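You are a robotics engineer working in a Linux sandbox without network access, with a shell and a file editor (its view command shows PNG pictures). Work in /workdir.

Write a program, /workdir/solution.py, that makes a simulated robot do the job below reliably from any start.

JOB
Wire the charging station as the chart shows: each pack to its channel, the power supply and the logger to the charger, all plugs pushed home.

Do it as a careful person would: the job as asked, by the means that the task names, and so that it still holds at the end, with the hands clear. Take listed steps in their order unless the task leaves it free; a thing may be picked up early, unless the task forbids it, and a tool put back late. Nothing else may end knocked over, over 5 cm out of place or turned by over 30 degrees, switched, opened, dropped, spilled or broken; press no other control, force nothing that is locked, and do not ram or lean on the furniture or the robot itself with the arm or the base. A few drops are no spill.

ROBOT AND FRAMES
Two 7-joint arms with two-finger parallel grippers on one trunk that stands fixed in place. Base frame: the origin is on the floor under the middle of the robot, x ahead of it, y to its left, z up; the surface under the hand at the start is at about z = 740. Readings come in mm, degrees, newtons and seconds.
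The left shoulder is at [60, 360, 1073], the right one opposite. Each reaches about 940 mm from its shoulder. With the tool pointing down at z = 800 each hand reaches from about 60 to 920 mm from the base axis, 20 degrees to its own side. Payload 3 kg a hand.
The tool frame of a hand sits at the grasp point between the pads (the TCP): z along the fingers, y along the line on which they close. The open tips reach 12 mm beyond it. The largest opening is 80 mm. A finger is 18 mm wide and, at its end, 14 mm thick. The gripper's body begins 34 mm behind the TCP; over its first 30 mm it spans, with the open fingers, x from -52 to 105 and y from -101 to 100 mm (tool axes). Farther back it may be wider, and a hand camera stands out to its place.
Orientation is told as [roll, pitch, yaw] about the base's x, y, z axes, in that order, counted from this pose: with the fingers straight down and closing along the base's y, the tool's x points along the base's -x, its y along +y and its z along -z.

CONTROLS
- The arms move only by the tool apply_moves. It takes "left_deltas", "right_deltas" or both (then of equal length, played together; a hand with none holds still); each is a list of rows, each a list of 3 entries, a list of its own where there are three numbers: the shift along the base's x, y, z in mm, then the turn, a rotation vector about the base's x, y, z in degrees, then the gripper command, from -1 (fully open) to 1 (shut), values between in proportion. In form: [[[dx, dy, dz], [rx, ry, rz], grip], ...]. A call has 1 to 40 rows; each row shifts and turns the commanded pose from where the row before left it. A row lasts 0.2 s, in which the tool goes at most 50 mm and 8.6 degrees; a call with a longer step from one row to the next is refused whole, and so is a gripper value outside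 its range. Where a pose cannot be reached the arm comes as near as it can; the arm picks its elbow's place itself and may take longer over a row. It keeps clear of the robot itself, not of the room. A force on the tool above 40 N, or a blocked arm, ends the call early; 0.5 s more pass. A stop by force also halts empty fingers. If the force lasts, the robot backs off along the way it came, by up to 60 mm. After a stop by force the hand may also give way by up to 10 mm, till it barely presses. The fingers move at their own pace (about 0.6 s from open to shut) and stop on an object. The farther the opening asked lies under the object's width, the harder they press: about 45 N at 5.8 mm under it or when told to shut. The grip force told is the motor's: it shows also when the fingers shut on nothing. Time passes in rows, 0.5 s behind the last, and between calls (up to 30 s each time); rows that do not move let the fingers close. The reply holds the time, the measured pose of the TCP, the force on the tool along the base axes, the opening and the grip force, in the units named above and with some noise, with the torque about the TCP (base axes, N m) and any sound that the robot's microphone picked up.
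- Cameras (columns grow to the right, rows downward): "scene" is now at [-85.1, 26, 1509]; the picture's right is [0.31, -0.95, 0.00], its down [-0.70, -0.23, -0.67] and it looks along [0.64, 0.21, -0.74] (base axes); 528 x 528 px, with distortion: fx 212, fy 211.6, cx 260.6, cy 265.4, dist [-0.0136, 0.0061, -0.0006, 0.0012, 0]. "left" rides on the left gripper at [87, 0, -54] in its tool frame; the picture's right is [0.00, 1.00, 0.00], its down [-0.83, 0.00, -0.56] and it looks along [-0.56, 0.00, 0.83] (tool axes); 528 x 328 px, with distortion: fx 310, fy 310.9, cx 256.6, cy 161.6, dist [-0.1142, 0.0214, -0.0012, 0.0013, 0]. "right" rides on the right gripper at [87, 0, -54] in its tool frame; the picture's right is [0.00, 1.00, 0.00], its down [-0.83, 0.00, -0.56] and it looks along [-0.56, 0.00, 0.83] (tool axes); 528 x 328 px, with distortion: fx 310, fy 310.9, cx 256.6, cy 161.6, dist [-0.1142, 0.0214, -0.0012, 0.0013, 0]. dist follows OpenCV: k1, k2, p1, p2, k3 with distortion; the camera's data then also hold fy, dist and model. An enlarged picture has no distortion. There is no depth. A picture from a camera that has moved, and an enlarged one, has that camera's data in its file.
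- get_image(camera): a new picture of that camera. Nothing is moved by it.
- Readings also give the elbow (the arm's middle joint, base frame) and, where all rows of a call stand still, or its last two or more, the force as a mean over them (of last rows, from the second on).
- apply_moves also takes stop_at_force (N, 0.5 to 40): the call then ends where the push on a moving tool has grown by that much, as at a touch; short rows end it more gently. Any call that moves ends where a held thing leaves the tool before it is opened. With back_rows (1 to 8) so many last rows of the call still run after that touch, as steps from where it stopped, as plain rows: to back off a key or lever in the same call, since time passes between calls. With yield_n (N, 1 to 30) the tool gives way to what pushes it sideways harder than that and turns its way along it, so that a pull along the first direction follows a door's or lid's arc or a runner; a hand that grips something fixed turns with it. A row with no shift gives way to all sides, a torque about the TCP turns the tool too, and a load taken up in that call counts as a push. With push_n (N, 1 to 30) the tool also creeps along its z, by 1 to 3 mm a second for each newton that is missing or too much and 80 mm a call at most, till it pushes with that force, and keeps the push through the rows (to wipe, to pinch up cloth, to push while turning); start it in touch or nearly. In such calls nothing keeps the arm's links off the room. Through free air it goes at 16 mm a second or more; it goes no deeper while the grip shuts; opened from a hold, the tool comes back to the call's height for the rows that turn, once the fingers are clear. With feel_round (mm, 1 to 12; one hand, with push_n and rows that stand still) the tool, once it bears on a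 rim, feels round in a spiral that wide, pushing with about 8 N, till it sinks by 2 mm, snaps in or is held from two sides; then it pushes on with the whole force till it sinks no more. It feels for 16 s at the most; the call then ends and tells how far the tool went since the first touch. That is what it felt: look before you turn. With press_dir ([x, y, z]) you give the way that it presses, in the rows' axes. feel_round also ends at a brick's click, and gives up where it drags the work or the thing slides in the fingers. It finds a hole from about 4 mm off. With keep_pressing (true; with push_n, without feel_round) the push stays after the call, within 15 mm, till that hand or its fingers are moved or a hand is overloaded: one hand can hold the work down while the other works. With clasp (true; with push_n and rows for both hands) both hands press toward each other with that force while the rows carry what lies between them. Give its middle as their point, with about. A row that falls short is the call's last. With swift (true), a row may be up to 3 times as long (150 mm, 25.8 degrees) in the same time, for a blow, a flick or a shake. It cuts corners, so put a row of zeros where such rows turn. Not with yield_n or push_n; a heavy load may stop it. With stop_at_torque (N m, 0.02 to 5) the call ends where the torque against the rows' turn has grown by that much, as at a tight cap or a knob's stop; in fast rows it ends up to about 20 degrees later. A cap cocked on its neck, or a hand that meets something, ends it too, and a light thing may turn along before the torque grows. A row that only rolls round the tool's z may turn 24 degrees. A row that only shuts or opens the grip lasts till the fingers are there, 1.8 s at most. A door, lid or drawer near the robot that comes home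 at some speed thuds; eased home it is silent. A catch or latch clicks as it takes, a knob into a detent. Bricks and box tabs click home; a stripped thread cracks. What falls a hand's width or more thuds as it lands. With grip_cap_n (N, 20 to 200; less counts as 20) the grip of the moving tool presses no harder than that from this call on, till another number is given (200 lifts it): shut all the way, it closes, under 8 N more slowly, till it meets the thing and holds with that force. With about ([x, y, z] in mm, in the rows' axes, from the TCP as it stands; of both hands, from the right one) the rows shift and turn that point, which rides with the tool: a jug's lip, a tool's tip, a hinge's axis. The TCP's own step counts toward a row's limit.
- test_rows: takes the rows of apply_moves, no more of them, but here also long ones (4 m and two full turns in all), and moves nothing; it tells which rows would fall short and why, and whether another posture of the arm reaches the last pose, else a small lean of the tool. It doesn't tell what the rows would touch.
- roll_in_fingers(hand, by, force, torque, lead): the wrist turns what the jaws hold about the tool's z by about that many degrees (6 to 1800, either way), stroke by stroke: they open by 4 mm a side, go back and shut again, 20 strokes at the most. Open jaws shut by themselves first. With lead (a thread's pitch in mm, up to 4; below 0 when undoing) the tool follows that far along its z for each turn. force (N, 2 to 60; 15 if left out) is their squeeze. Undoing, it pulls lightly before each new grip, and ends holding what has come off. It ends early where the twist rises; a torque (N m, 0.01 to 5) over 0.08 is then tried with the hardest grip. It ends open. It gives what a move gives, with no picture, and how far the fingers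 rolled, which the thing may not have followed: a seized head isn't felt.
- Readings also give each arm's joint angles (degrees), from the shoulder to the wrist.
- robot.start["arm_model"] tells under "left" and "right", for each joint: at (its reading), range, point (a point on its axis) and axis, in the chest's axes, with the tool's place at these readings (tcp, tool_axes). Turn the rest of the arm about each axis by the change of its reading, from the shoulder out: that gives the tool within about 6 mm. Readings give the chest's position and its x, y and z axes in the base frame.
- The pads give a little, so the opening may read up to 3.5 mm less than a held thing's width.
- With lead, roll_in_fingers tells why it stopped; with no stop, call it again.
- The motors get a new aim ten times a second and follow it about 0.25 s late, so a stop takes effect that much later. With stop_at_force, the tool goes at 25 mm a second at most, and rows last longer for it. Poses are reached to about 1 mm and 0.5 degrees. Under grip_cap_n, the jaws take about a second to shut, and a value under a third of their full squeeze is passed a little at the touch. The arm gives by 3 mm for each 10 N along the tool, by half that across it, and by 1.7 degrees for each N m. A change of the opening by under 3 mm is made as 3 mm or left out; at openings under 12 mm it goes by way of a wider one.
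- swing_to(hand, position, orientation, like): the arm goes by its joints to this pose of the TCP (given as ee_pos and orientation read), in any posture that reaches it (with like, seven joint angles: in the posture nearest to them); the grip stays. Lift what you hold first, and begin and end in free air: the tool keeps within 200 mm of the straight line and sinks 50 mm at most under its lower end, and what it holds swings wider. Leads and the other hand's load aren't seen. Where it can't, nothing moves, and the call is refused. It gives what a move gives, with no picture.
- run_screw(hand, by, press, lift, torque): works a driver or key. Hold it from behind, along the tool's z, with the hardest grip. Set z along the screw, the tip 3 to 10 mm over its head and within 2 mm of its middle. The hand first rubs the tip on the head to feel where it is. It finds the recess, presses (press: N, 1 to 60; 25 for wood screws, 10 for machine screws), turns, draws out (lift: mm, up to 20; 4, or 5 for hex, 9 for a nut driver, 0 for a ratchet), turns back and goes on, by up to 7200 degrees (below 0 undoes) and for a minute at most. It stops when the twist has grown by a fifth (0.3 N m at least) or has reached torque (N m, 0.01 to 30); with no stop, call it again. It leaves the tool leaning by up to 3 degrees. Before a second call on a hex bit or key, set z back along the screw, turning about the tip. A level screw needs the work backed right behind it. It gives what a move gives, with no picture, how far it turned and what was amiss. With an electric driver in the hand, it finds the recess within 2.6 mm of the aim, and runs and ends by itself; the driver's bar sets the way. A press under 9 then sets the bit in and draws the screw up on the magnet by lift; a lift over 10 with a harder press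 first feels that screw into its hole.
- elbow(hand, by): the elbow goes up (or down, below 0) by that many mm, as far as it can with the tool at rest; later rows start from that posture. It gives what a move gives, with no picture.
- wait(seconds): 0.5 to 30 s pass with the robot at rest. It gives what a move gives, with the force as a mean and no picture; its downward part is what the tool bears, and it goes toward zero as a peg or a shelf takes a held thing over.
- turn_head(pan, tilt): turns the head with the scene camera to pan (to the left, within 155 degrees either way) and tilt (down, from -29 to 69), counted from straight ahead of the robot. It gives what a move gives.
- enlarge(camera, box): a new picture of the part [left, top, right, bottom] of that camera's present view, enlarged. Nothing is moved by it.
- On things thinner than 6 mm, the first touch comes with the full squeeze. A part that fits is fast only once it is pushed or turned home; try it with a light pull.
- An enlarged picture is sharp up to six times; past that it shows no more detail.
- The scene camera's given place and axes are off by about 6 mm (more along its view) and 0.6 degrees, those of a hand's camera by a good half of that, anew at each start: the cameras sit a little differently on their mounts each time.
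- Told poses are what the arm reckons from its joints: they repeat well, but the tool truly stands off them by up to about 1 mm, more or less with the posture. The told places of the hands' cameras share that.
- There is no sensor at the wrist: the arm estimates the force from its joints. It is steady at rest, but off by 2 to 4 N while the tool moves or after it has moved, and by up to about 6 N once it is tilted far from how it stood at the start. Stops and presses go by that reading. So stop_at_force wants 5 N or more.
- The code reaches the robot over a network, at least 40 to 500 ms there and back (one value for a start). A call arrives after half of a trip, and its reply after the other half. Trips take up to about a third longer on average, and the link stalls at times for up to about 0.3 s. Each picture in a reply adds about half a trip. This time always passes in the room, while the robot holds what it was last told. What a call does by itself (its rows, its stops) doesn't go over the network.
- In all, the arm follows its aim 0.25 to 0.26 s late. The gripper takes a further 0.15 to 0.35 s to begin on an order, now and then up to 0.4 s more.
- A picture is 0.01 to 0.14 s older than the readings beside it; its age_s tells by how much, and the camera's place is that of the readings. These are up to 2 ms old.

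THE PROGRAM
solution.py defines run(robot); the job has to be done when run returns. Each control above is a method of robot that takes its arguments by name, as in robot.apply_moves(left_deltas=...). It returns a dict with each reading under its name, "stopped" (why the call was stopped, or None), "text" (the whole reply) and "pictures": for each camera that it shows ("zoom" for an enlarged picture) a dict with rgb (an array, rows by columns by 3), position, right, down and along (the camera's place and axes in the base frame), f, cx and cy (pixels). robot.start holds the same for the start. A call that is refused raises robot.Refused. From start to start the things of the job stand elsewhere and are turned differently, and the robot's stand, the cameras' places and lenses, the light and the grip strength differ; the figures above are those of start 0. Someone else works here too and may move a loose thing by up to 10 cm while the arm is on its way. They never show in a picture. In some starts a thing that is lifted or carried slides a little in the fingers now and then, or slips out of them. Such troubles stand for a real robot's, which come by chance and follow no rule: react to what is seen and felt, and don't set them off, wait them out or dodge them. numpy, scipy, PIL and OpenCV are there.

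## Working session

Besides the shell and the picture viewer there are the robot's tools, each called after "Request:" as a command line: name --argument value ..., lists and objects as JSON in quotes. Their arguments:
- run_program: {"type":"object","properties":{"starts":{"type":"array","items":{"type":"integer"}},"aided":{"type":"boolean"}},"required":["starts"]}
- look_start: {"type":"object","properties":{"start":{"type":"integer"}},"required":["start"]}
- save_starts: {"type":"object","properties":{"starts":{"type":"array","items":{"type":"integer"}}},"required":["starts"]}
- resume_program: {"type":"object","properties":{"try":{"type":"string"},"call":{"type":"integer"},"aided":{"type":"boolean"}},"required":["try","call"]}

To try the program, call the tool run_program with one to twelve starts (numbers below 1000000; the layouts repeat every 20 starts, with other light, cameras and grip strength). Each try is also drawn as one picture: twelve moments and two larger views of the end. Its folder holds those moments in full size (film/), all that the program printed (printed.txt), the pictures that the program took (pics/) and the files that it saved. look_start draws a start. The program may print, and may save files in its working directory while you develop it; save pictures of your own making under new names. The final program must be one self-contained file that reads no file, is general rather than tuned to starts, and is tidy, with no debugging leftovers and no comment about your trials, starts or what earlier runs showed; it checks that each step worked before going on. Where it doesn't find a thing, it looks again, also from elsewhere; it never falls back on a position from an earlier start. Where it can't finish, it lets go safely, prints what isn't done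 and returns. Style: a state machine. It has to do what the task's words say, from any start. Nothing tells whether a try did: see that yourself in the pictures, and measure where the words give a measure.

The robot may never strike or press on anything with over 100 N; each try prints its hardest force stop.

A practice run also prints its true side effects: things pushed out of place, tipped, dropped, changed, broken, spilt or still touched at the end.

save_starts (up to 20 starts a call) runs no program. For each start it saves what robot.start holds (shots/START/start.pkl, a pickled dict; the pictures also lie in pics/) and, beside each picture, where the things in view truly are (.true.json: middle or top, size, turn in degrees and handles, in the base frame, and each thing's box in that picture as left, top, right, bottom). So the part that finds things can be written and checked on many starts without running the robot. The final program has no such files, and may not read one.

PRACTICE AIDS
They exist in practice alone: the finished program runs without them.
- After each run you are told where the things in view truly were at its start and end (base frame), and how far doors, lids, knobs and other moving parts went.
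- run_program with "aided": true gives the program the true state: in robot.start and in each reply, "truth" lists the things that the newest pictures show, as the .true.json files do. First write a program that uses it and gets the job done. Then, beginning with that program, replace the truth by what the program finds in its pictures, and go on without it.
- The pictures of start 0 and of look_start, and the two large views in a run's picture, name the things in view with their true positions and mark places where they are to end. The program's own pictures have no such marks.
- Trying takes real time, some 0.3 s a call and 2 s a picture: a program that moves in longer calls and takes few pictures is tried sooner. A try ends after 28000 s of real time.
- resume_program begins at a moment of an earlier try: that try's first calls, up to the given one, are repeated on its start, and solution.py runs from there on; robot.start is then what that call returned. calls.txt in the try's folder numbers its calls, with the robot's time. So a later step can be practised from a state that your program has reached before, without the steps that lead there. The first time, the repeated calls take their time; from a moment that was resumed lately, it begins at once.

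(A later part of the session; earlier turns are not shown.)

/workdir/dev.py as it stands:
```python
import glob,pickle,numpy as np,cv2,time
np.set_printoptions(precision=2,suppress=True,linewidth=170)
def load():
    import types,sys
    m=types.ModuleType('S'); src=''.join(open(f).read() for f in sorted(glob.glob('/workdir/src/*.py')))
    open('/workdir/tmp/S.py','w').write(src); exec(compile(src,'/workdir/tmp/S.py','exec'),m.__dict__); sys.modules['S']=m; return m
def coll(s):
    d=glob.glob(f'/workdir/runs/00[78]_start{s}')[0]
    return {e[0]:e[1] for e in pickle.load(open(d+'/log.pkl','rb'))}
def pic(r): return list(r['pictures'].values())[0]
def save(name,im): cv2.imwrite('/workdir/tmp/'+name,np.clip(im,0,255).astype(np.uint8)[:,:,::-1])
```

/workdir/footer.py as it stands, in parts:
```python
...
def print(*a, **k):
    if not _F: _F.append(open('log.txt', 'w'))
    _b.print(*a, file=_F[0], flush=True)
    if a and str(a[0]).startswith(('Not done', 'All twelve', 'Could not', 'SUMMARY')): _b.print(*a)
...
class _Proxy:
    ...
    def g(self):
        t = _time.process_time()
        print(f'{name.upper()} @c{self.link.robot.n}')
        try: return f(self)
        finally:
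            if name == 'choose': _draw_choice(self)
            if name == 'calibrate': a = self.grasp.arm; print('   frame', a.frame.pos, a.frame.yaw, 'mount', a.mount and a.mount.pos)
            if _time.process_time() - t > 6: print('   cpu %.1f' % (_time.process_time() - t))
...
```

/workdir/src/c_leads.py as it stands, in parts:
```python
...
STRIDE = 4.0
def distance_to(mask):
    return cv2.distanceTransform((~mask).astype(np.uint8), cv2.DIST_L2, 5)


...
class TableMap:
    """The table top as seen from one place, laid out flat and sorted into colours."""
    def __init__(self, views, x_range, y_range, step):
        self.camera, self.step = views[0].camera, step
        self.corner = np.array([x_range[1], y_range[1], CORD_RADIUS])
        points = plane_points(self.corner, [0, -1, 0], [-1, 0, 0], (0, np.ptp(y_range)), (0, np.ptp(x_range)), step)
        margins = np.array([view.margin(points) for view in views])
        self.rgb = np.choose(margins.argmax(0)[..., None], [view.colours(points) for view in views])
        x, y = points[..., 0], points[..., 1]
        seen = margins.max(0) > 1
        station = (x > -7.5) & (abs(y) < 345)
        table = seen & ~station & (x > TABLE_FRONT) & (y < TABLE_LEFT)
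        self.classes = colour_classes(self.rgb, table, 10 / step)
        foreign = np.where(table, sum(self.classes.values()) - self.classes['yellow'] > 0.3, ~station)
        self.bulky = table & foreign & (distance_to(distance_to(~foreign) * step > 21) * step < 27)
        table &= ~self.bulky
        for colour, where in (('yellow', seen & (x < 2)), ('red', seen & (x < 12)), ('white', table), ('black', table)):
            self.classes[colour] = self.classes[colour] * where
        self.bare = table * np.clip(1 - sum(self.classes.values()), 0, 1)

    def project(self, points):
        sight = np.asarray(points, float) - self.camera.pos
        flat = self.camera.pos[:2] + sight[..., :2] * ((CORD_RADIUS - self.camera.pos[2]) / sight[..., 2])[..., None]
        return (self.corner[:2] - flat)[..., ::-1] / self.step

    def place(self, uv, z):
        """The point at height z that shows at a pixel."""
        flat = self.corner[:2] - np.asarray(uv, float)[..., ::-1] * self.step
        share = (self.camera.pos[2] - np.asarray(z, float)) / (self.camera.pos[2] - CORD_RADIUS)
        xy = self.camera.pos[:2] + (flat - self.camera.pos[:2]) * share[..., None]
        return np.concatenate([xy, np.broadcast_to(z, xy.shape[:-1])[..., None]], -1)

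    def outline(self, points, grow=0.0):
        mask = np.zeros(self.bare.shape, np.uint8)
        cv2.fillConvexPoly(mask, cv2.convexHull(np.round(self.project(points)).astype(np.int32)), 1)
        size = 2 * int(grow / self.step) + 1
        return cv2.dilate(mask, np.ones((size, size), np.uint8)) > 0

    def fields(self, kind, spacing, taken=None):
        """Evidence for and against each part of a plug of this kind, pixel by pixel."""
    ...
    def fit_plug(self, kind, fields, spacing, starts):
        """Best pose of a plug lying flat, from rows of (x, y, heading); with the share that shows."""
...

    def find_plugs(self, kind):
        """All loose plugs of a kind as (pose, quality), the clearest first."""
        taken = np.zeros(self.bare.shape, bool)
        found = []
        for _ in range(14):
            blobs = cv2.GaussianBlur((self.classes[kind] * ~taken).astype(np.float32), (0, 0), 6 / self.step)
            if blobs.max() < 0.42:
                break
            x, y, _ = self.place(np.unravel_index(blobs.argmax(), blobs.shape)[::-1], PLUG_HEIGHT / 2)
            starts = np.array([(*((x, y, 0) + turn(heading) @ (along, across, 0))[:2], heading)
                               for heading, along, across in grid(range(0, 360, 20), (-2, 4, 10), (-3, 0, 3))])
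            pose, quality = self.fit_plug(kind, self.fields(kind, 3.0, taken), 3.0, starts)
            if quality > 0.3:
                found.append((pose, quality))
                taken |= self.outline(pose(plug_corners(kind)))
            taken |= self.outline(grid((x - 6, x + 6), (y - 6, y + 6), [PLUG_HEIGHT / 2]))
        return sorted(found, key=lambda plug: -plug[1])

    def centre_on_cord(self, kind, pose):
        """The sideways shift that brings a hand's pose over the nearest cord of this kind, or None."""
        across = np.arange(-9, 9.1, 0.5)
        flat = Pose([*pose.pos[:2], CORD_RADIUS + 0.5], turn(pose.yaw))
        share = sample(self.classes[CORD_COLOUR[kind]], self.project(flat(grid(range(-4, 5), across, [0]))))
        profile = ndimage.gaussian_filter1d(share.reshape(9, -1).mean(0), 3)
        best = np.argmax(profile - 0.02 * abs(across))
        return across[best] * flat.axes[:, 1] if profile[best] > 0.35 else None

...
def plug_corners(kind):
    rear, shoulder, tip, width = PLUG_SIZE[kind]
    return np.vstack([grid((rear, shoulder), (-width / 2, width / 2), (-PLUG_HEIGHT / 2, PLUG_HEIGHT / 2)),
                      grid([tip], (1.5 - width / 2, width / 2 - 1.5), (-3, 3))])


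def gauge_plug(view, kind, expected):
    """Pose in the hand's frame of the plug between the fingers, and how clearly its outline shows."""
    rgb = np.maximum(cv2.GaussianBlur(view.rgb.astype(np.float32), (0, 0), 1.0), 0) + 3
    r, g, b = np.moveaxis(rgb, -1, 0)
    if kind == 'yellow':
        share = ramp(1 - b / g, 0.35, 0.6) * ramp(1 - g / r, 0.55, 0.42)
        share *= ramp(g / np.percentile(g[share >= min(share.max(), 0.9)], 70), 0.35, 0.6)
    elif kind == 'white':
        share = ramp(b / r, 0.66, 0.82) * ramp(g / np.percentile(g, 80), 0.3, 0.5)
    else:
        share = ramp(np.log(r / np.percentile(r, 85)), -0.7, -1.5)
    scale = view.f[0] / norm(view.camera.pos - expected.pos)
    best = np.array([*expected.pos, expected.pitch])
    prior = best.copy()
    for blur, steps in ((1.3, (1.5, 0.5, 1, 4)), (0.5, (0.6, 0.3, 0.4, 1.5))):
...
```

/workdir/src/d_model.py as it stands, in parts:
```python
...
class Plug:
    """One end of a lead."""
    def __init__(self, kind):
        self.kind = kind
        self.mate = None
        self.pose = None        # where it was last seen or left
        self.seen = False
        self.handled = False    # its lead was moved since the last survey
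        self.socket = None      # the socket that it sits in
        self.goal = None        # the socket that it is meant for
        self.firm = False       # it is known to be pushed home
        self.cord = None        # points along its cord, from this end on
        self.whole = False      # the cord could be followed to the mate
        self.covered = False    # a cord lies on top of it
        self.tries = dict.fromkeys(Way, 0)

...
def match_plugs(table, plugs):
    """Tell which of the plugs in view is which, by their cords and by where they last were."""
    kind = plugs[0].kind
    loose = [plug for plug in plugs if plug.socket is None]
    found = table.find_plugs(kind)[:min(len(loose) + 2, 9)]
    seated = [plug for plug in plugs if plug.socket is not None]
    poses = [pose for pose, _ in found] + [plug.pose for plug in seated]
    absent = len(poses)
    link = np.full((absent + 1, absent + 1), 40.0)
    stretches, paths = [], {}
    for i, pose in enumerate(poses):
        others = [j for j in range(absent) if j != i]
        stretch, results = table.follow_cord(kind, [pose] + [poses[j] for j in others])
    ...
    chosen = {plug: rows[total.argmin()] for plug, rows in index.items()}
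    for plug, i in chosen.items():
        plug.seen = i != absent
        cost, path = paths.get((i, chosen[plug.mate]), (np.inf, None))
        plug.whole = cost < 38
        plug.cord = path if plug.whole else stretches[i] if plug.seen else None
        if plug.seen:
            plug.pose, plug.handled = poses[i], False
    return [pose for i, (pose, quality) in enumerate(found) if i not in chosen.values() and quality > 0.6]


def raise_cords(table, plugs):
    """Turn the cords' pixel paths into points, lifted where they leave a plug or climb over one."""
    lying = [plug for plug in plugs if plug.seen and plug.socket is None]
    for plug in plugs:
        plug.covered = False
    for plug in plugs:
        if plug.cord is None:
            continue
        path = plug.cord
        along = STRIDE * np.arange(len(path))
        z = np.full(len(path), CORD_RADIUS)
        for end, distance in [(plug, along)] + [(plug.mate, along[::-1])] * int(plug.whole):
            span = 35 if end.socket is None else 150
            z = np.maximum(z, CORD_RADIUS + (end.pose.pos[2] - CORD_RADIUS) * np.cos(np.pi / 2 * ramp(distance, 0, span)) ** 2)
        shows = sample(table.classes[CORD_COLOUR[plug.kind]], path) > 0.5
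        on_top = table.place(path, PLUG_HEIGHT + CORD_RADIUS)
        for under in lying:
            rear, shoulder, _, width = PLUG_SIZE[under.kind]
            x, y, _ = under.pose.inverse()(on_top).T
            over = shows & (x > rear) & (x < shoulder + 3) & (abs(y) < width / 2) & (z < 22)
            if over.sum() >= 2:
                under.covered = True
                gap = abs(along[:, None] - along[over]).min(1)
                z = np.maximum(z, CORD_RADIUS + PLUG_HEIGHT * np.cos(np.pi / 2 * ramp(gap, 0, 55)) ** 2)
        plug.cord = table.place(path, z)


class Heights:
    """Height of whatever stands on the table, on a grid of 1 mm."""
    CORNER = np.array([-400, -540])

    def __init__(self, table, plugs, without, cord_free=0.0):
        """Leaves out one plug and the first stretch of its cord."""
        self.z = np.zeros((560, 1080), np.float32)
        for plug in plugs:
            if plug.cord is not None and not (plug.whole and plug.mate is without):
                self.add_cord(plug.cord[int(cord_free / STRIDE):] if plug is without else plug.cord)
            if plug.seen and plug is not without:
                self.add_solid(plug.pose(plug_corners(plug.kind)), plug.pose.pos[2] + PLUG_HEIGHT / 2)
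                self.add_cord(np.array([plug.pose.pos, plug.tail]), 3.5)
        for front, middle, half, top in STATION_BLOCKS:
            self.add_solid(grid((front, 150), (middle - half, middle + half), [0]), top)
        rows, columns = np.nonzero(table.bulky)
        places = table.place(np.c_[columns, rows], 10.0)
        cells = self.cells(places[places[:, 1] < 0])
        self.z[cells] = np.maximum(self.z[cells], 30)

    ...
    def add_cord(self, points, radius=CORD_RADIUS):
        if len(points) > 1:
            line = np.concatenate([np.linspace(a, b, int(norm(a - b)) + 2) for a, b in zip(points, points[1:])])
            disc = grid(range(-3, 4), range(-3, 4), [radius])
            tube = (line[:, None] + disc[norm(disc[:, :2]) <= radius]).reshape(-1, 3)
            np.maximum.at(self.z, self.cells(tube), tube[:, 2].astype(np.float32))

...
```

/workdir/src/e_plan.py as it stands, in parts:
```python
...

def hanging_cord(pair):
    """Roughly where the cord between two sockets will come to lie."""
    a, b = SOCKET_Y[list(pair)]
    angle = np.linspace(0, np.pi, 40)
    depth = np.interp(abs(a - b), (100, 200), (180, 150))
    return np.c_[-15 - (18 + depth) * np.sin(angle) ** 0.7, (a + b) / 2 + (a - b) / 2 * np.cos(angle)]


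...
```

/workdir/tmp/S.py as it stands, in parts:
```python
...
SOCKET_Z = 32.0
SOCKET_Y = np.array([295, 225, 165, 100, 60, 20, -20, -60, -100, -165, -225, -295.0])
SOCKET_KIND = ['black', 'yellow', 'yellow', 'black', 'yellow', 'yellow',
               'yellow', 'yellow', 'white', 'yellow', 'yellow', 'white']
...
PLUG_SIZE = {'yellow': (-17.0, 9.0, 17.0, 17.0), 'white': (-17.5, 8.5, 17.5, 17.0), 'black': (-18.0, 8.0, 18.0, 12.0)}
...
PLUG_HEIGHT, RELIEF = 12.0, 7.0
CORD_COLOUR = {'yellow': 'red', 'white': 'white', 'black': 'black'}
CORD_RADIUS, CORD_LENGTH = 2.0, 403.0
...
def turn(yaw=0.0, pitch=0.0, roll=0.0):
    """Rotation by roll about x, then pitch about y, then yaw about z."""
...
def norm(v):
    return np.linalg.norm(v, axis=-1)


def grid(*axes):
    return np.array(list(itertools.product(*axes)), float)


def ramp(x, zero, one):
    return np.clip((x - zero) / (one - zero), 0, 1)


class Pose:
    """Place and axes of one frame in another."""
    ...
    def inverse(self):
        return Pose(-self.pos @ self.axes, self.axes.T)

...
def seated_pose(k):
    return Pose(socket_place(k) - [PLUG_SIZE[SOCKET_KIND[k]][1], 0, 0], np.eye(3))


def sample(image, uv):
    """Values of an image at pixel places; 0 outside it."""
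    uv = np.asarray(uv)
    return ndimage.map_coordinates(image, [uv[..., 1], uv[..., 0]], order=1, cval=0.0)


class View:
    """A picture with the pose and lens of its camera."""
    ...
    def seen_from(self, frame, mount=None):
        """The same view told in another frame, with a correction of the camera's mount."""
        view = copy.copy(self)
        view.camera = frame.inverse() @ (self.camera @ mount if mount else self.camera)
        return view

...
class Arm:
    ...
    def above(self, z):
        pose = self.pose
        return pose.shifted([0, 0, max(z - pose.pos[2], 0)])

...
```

View /workdir/tmp/a.png

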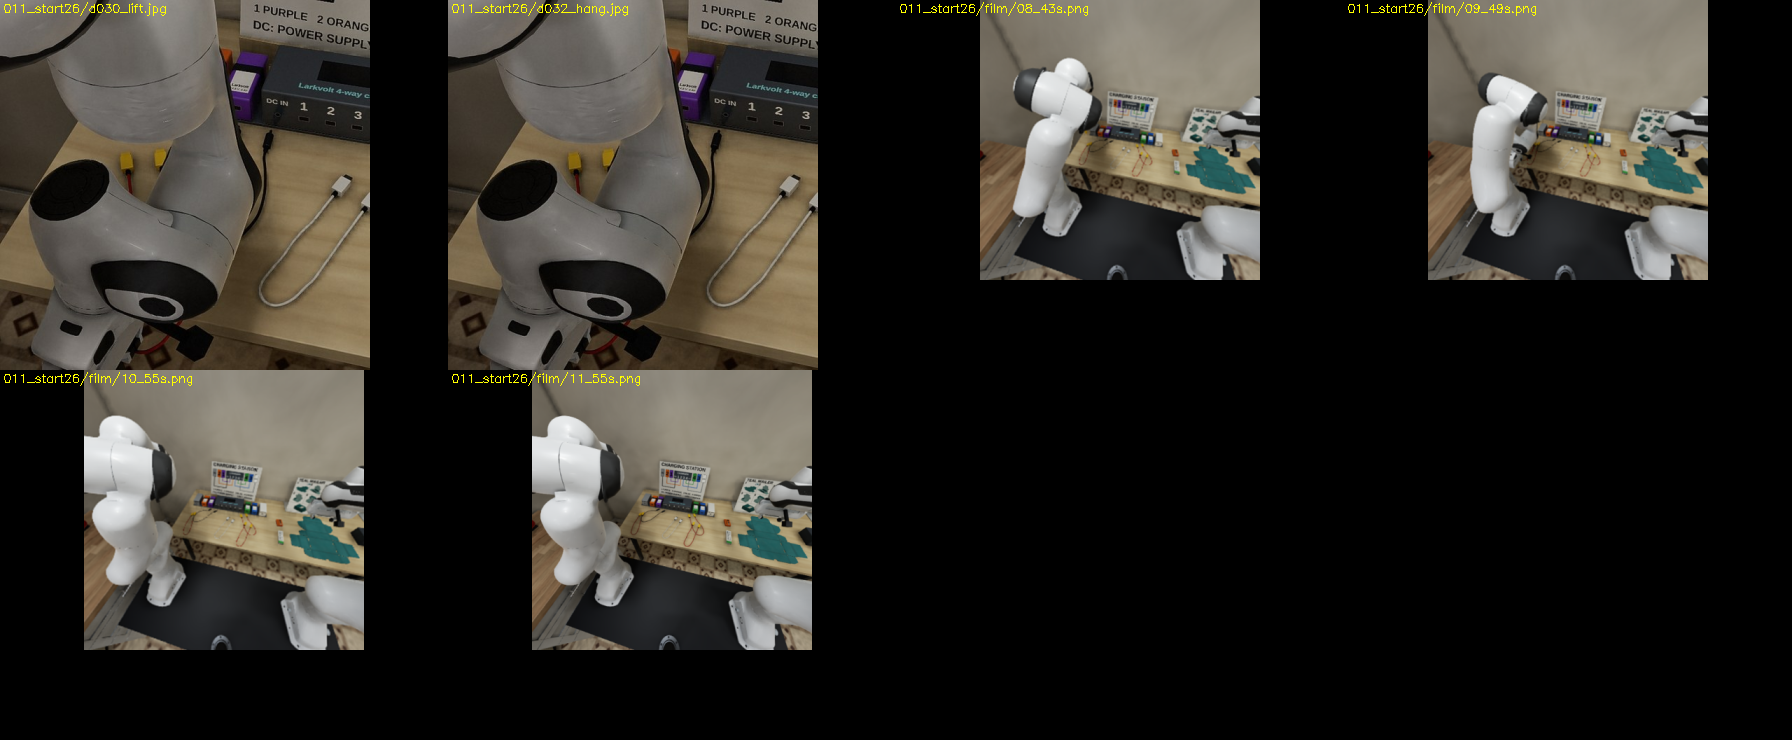

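```bash
cd /workdir; mkdir -p old; cp -r src old/src_v1; python3 - <<'E'
import re
def sub(path, a, b, n=1):
    s=open(path).read(); assert a in s, (path,a[:60]); open(path,'w').write(s.replace(a,b,n))
def cut(path, a, b, new):
    s=open(path).read(); i=s.index(a); j=s.index(b,i) if b else len(s); open(path,'w').write(s[:i]+new+s[j:])
c='src/c_leads.py'
sub(c,"share = ramp(1 - b / g, 0.35, 0.6) * ramp(1 - g / r, 0.55, 0.42)\n","share = ramp(1 - b / g, 0.35, 0.6) * ramp(g / r, 0.45, 0.58) * ramp(g / r, 1.15, 1.0)\n")
sub(c,"""        foreign = np.where(table, sum(self.classes.values()) - self.classes['yellow'] > 0.3, ~station)
        self.bulky = table & foreign & (distance_to(distance_to(~foreign) * step > 21) * step < 27)
        table &= ~self.bulky
        for colour, where in (('yellow', seen & (x < 2)), ('red', seen & (x < 12)), ('white', table), ('black', table)):
            self.classes[colour] = self.classes[colour] * where
""","""        foreign = np.where(table, sum(self.classes.values()) + (self.rgb[..., 1] > self.rgb[..., 0] + 15) > 0.3, ~station)
        foreign |= distance_to(foreign) * step < 1.5
        self.bulky = table & (distance_to((distance_to(~foreign) * step > 21) & ~station) * step < 28) & foreign
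        table &= ~self.bulky
        for colour, where in (('yellow', seen & (x < 2)), ('red', seen & (x < 12)), ('white', table), ('black', table)):
            self.classes[colour] = self.classes[colour] * where * ~self.bulky
""")
cut(c,"    def find_plugs(self, kind):","    def centre_on_cord",'''    def find_plugs(self, kind, known):
        """All loose plugs of a kind as (pose, quality), the clearest first.

        Where a plug is known to have lain, a part of it showing is enough.
        """
        taken = np.zeros(self.bare.shape, bool)
        found = []
        for _ in range(14):
            blobs = cv2.GaussianBlur((self.classes[kind] * ~taken).astype(np.float32), (0, 0), 6 / self.step)
            if blobs.max() < 0.42:
                break
            x, y, _ = self.place(np.unravel_index(blobs.argmax(), blobs.shape)[::-1], PLUG_HEIGHT / 2)
            starts = np.array([(*((x, y, 0) + turn(heading) @ (along, across, 0))[:2], heading)
                               for heading, along, across in grid(range(0, 360, 20), (-2, 4, 10), (-3, 0, 3))])
            pose, quality = self.fit_plug(kind, self.fields(kind, 3.0, taken), 3.0, starts)
            if quality > 0.3:
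                found.append((pose, quality))
                taken |= self.outline(pose(plug_corners(kind)))
            else:
                taken |= self.outline(grid((x - 4, x + 4), (y - 4, y + 4), [PLUG_HEIGHT / 2]))
        for old in known:
            if all(norm(pose.pos - old.pos) > 13 for pose, _ in found):
                starts = [*old.pos[:2], old.yaw] + grid(*[range(-9, 10, 3)] * 2, (-15, 0, 15))
                pose, quality = self.fit_plug(kind, self.fields(kind, 3.0), 3.0, starts)
                if quality > 0.15 and all(norm(other.pos - pose.pos) > 13 for other, _ in found):
                    found.append((pose, quality))
        return sorted(found, key=lambda plug: -plug[1])

''')
d='src/d_model.py'
sub(d,"        self.covered = False    # a cord lies on top of it\n","        self.under = {}         # for each other plug, how sure it is that its cord lies over this one's\n        self.beneath = set()    # plugs whose cords run over this plug\n")
sub(d,"found = table.find_plugs(kind)[:min(len(loose) + 2, 9)]","found = table.find_plugs(kind, [plug.pose for plug in loose if plug.pose])[:min(len(loose) + 2, 9)] if loose else []")
sub(d,"    return [pose for i, (pose, quality) in enumerate(found) if i not in chosen.values() and quality > 0.6]\n","")
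cut(d,"def raise_cords(","class Heights",'''def sort_layers(table, plugs):
    """Where two cords cross, tell from the colour there which of them lies on top."""
    for plug in plugs:
        plug.under = {}
        for other in plugs:
            if other in (plug, plug.mate) or plug.cord is None or other.cord is None:
                continue
            runs, count = ndimage.label(norm(plug.cord[:, None] - other.cord).min(1) * table.step < 2.9)
            shown = [sample(table.classes[CORD_COLOUR[end.kind]], plug.cord) for end in (other, plug)]
            if count:
                plug.under[other] = ramp(max(ndimage.maximum(shown[0] - shown[1], runs, range(1, count + 1))), -0.3, 0.3)


def hanging_height(end, along):
    """Height of a cord at some distance from the plug at this pose."""
    span = 35 if end.pos[2] < SOCKET_Z / 2 else 150
    return CORD_RADIUS + (end.pos[2] - CORD_RADIUS) * np.cos(np.pi / 2 * ramp(along, 0, span)) ** 2


def raise_cords(table, plugs):
    """Turn the cords' pixel paths into points, lifted where they leave a plug or climb over one."""
    lying = [plug for plug in plugs if plug.seen and plug.socket is None]
    for plug in plugs:
        plug.beneath = set()
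    for plug in plugs:
        if plug.cord is None:
            continue
        path = plug.cord
        along = STRIDE * np.arange(len(path))
        z = np.maximum(hanging_height(plug.pose, along), hanging_height(plug.mate.pose, along[::-1]) if plug.whole else 0)
        shows = sample(table.classes[CORD_COLOUR[plug.kind]], path) > 0.5
        for under in lying:
            rear, shoulder, _, width = PLUG_SIZE[under.kind]
            x, y, _ = under.pose.inverse()(table.place(path, np.maximum(z, PLUG_HEIGHT + CORD_RADIUS))).T
            over = shows & (x > rear) & (x < shoulder + 3) & (abs(y) < width / 2)
            if over.sum() >= 2:
                under.beneath.add(plug)
                gap = abs(along[:, None] - along[over]).min(1)
                z = np.maximum(z, CORD_RADIUS + PLUG_HEIGHT * np.cos(np.pi / 2 * ramp(gap, 0, 55)) ** 2)
        plug.cord = table.place(path, z)


''')
sub(d,'''    def __init__(self, table, plugs, without, cord_free=0.0):
        """Leaves out one plug and the first stretch of its cord."""
        self.z = np.zeros((560, 1080), np.float32)
''','''    def __init__(self, table, plugs, without, cord_free=0.0, coming=()):
        """Leaves out one plug and the first stretch of its cord; takes in cords that are yet to come."""
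        self.z = np.zeros((560, 1080), np.float32)
        for cord in coming:
            self.add_cord(cord)
''')
e='src/e_plan.py'
cut(e,"def hanging_cord(",None,'''def likely_cord(first, second):
    """Roughly how the cord will come to lie between two plugs at these poses."""
    tails = np.array([pose([-25, 0, 0]) for pose in (first, second)]) * [1, 1, 0]
    span = tails[0] - tails[1]
    side = np.array([0, np.copysign(1, span[1]), 0])
    back = np.cross(span, [0, 0, 1]) * -side[1] / max(norm(span), 1) - [1, 0, 0]
    back /= norm(back)
    bend = tails.mean(0) + back * np.sqrt(max((0.46 * CORD_LENGTH) ** 2 - (norm(span) / 2) ** 2, 900))
    across = np.cross([0, 0, 1], back) * -side[1]
    s = np.linspace(0, 1, 30)[:, None]
    legs = [(1 - s) ** 3 * tail + 3 * s * (1 - s) ** 2 * (tail - 65 * pose.axes[:, 0])
            + 3 * s ** 2 * (1 - s) * (bend + 40 * sign * across) + s ** 3 * bend
            for tail, pose, sign in zip(tails, (first, second), (1, -1))]
    for leg, pose in zip(legs, (first, second)):
        leg[:, 2] = hanging_height(pose, norm(leg - leg[0]))
    return np.vstack([legs[0], legs[1][::-1]])


def gap_to(cord, plug):
    """Distance from a plug's body to a cord, as seen from above."""
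    return norm(cord[:, None, :2] - plug.pose(grid((-15, -5, 5), [0], [0]))[:, :2]).min()


def burial(cord, plug):
    """How much a cord that is laid along these points would hinder the grasp of a plug."""
    gap = gap_to(cord, plug)
    return (9 * ramp(gap, 27, 8) + 1.5 * ramp(gap, 48, 25)) * (1.3 if plug.kind == 'black' else 1)


def side_of(plug):
    """1 for the left end of a lead, -1 for the right one."""
    return np.copysign(1, plug.mate.pose.inverse()(plug.pose.pos)[1] - plug.pose.inverse()(plug.mate.pose.pos)[1])


def future_cord(lead, goals, moved):
    return likely_cord(*(seated_pose(goals[end]) if end in moved or end.socket is not None else end.pose for end in lead))


def move_costs(plug, lead, goals, moved, cord):
    """What it costs to plug in a plug once these ends of a lead have been moved, which lays that lead along cord.

    Returns the risk of tangling and the hindrance to the grasp.
    """
    socket_y = SOCKET_Y[goals[plug]]
    if plug in lead:
        if moved or plug.mate.socket is not None:
            return 0.0, burial(cord[:40] if lead[1] is plug else cord[20:], plug) if moved else 0.0
        apart = (socket_y - plug.mate.pose.pos[1]) * side_of(plug)
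        return 7 * ramp(apart, 25, -15) + 0.02 * max(apart - 200, 0), 0.0
    if moved:
        crossed = plug.cord is not None and norm(cord[:, None, :2] - plug.cord[:, :2]).min() < 8
        hindrance = burial(cord, plug)
    else:
        crossed = max(plug.under.get(end, 0) for end in lead)
        gap = min((gap_to(end.cord, plug) for end in lead if end.cord is not None), default=99)
        hindrance = 9 * bool(plug.beneath & set(lead)) + 2.5 * ramp(gap, 28, 14)
    loose = [end for end in lead if end.socket is None and end not in moved]
    hindrance += sum(3 * ramp(norm(end.pose.pos - plug.pose.pos), 40, 26) for end in loose)
    parting = abs(sum(SOCKET_Y[goals[end]] for end in lead) - socket_y - SOCKET_Y[goals[plug.mate]]) / 2
    travel = ramp(abs(socket_y - plug.pose.pos[1]), 20, 200)
    return crossed * (0.15 + 0.85 * travel) * (0.5 + 1.2 * len(loose) + 9 * ramp(parting, 150, 320)) + 0.3 * (len(loose) == 1), hindrance


def share_sockets(leads, pairs):
    """All ways to give the leads their sockets, the left end to the left one: (cost, goal of each plug)."""
    fresh = [lead for lead in leads if all(end.socket is None for end in lead)]
    settled = {end: end.goal for lead in leads if lead not in fresh for end in lead}
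    free = [sorted(pair) for pair in pairs if pair[0] not in settled.values()]
    for share in itertools.permutations(free, len(fresh)):
        if all(lead[0].kind == SOCKET_KIND[pair[0]] for lead, pair in zip(fresh, share)):
            goals = {end: pair[int(side_of(end) < 0)] for lead, pair in zip(fresh, share) for end in lead}
            cost = sum(0.6 * ((end.pose.pos[1] - SOCKET_Y[goal]) / 100) ** 2 for end, goal in goals.items())
            yield cost, {**settled, **goals}


def rank_plugs(leads, pairs):
    """Search all orders of plugging in, for the one that tangles and buries least.

    Returns, for each loose plug, the cost of the whole job when it goes next, and the goals for that case.
    """
    loose = [end for lead in leads for end in lead if end.socket is None]
    states = np.arange(1 << len(loose))
    bits = {plug: 1 << n for n, plug in enumerate(loose)}
    options = {}
    shares = sorted(share_sockets(leads, pairs), key=lambda share: share[0])
    for cost, goals in [share for share in shares if share[0] < shares[0][0] + 8]:
        costs = np.zeros((len(loose), len(states), 2))
        for lead in leads:
            ends = [end for end in lead if end in bits]
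            for moved in itertools.chain.from_iterable(itertools.combinations(ends, n) for n in range(3)):
                cord = future_cord(lead, goals, moved)
                then = states & sum(bits[end] for end in ends) == sum(bits[end] for end in moved)
                costs[:, then] += np.array([move_costs(plug, lead, goals, moved, cord) for plug in loose])[:, None]
        steps = np.array([np.where(states & bits[plug], np.inf, row) for plug, row in zip(loose, costs.sum(2))])
        after = np.array([states | bits[plug] for plug in loose])
        rest = np.zeros(len(states))
        for _ in loose:
            rest[:-1] = (steps + rest[after]).min(0)[:-1]
        for plug, (tangle, _) in zip(loose, costs[:, 0]):
            total = cost + tangle + rest[bits[plug]]
            if plug not in options or total < options[plug][0]:
                options[plug] = total, goals
    return sorted(((total, plug, goals) for plug, (total, goals) in options.items()), key=lambda option: option[0])


''')
E
cat > t8.py <<'E'
from dev import *
import sys,time
S=load(); F=pickle.load(open('tmp/frames.pkl','rb'))
pairs=[(2,4),(1,5),(10,6),(9,7),(0,3),(11,8)]
import os
for s in range(20,40):
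    L=coll(s); f=F[s]; fr=S.Pose(f[0],f[1]); vs=[S.View(pic(L[n])).seen_from(fr,S.Pose(f[2],f[3])) for n in('t0','t1')]
    T=S.TableMap(vs,(-380,20),(-480,450),1.0)
    leads=[(S.Plug(k),S.Plug(k)) for k in ['yellow']*4+['black','white']]
    for a,b in leads: a.mate,b.mate=b,a
    plugs=[p for l in leads for p in l]
    for k in S.PLUG_SIZE: S.match_plugs(T,[p for p in plugs if p.kind==k])
    S.sort_layers(T,plugs); S.raise_cords(T,plugs)
    if not all(p.seen for p in plugs): print(s,'unseen'); continue
    name=lambda p: p.kind[0].upper()+'%.0f'%p.pose.pos[1]
    und=[f'{name(l[0])}<{name(m[0])}:%.1f'%l[0].under[m[0]] for l in leads for m in leads if m[0] in l[0].under]
    t=time.time(); R=S.rank_plugs(leads,pairs); t=time.time()-t
    base=min(c for c,g in S.share_sockets(leads,pairs))
    print(s,'whole' if all(p.whole for p in plugs) else 'BROKEN','base %.1f'%base,[(name(p),int(S.SOCKET_Y[g[p]]),round(float(c-base),1)) for c,p,g in R[:3]],' '.join(und),'cov',[name(p) for p in plugs if p.beneath],'%.1fs'%t)
    im=np.ascontiguousarray(np.clip(T.rgb,0,255).astype(np.uint8)); im[T.bulky]//=2
    for l in leads: cv2.polylines(im,[np.round(T.project(S.future_cord(l,R[0][2],l))).astype(np.int32)],False,(0,255,255),1)
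    p=R[0][1]; cv2.polylines(im,[np.round(T.project(S.future_cord((p,p.mate),R[0][2],[p]))).astype(np.int32)],False,(0,0,255),1)
    save(f'o/r{s}.png',im)
E
python3 t8.py
```

```text
20 whole base 17.7 [('Y305', 60, 21.1), ('Y-188', -165, 22.5), ('W-94', -295, 22.9)] Y-188<W-48:1.0 W-48<Y-188:1.0 cov [] 0.3s
21 whole base 14.9 [('W-64', -295, 32.5), ('Y-194', -165, 33.3), ('Y263', 20, 33.3)] Y200<B65:1.0 B65<Y200:1.0 cov [] 0.2s
22 whole base 11.8 [('Y-176', -165, 22.8), ('Y-129', -20, 23.2), ('Y270', 225, 25.1)] Y-176<W-94:0.0 W-94<Y-176:1.0 cov [] 0.2s
23 whole base 13.0 [('Y-180', -165, 24.1), ('Y107', 20, 24.5), ('Y155', 165, 25.7)]  cov [] 0.2s
24 whole base 15.5 [('W-45', -100, 26.6), ('Y163', 225, 27.3), ('Y271', 60, 27.8)] Y118<B-4:0.7 B-4<Y118:1.0 cov [] 0.2s
25 whole base 16.5 [('Y99', 60, 28.6), ('Y144', 165, 28.6), ('W-89', -295, 28.6)] B1<W-89:1.0 W-89<B1:0.0 cov [] 0.2s
26 whole base 10.0 [('Y110', 60, 21.6), ('Y-213', -225, 22.9), ('W-61', -295, 23.9)] Y-165<Y-166:0.5 Y156<Y295:0.5 Y156<B157:1.0 Y-166<Y-165:0.5 Y295<Y156:0.5 B157<Y156:0.0 cov ['Y156'] 0.2s
27 whole base 11.3 [('Y-141', -60, 28.0), ('B50', 295, 29.7), ('W-126', -100, 29.7)] Y159<Y280:0.5 Y280<Y159:0.5 cov [] 0.2s
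28 whole base 14.6 [('Y252', 20, 32.3), ('Y-184', -165, 32.3), ('Y-284', -225, 32.4)] Y-184<Y-257:0.5 Y-257<Y-184:0.5 cov [] 0.2s
29 whole base 15.7 [('Y284', 165, 25.7), ('Y239', 60, 25.9), ('W-67', -295, 27.1)] Y55<B-36:1.0 B-36<Y55:0.0 cov ['W-20'] 0.2s
30 whole base 15.2 [('B42', 295, 24.0), ('Y-111', -225, 36.1), ('B-10', 100, 38.3)] Y236<Y199:0.5 Y199<Y236:0.5 B42<W-26:0.0 W-26<B42:1.0 cov ['Y236', 'B42'] 0.2s
31 whole base 16.1 [('Y-149', -225, 31.3), ('Y-107', -20, 31.3), ('Y257', 60, 31.7)]  cov [] 0.2s
32 whole base 14.4 [('Y-201', -225, 34.9), ('Y125', 60, 35.4), ('Y173', 165, 35.7)] Y-122<Y-201:0.5 Y-201<Y-122:0.5 cov [] 0.2s
33 whole base 9.9 [('Y-148', -20, 23.6), ('Y268', 225, 26.1), ('B101', 295, 26.5)]  cov [] 0.2s
34 whole base 16.2 [('Y-197', -225, 29.6), ('B93', 295, 29.6), ('Y231', 225, 30.3)] Y-149<W-47:1.0 W-47<Y-149:1.0 cov [] 0.2s
35 BROKEN base 14.9 [('Y168', 165, 37.8), ('Y-187', -165, 37.8), ('B81', 295, 39.3)] Y127<B81:0.0 B81<Y127:1.0 cov [] 0.2s
36 whole base 17.6 [('Y-255', -225, 21.7), ('W-48', -295, 24.4), ('Y173', 225, 25.0)] Y-197<Y-255:0.5 Y-255<Y-197:0.5 cov ['Y-255'] 0.2s
37 BROKEN base 15.8 [('Y168', 225, 13.8), ('Y120', 20, 13.8), ('Y-264', -225, 15.0)] B-52<W-92:1.0 W-92<B-52:0.0 cov ['B-52'] 0.2s
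38 BROKEN base 15.1 [('Y-170', -165, 40.2), ('W-71', -295, 40.4), ('Y214', 225, 41.9)] Y-338<Y-130:0.5 Y-130<Y-338:0.5 B42<W-28:1.0 W-28<B42:0.0 cov [] 0.2s
39 whole base 15.4 [('Y186', 165, 14.4), ('Y139', 60, 14.4), ('B-9', 295, 15.1)] Y-194<Y-163:0.5 Y-163<Y-194:0.5 cov ['W-61'] 0.2s
```

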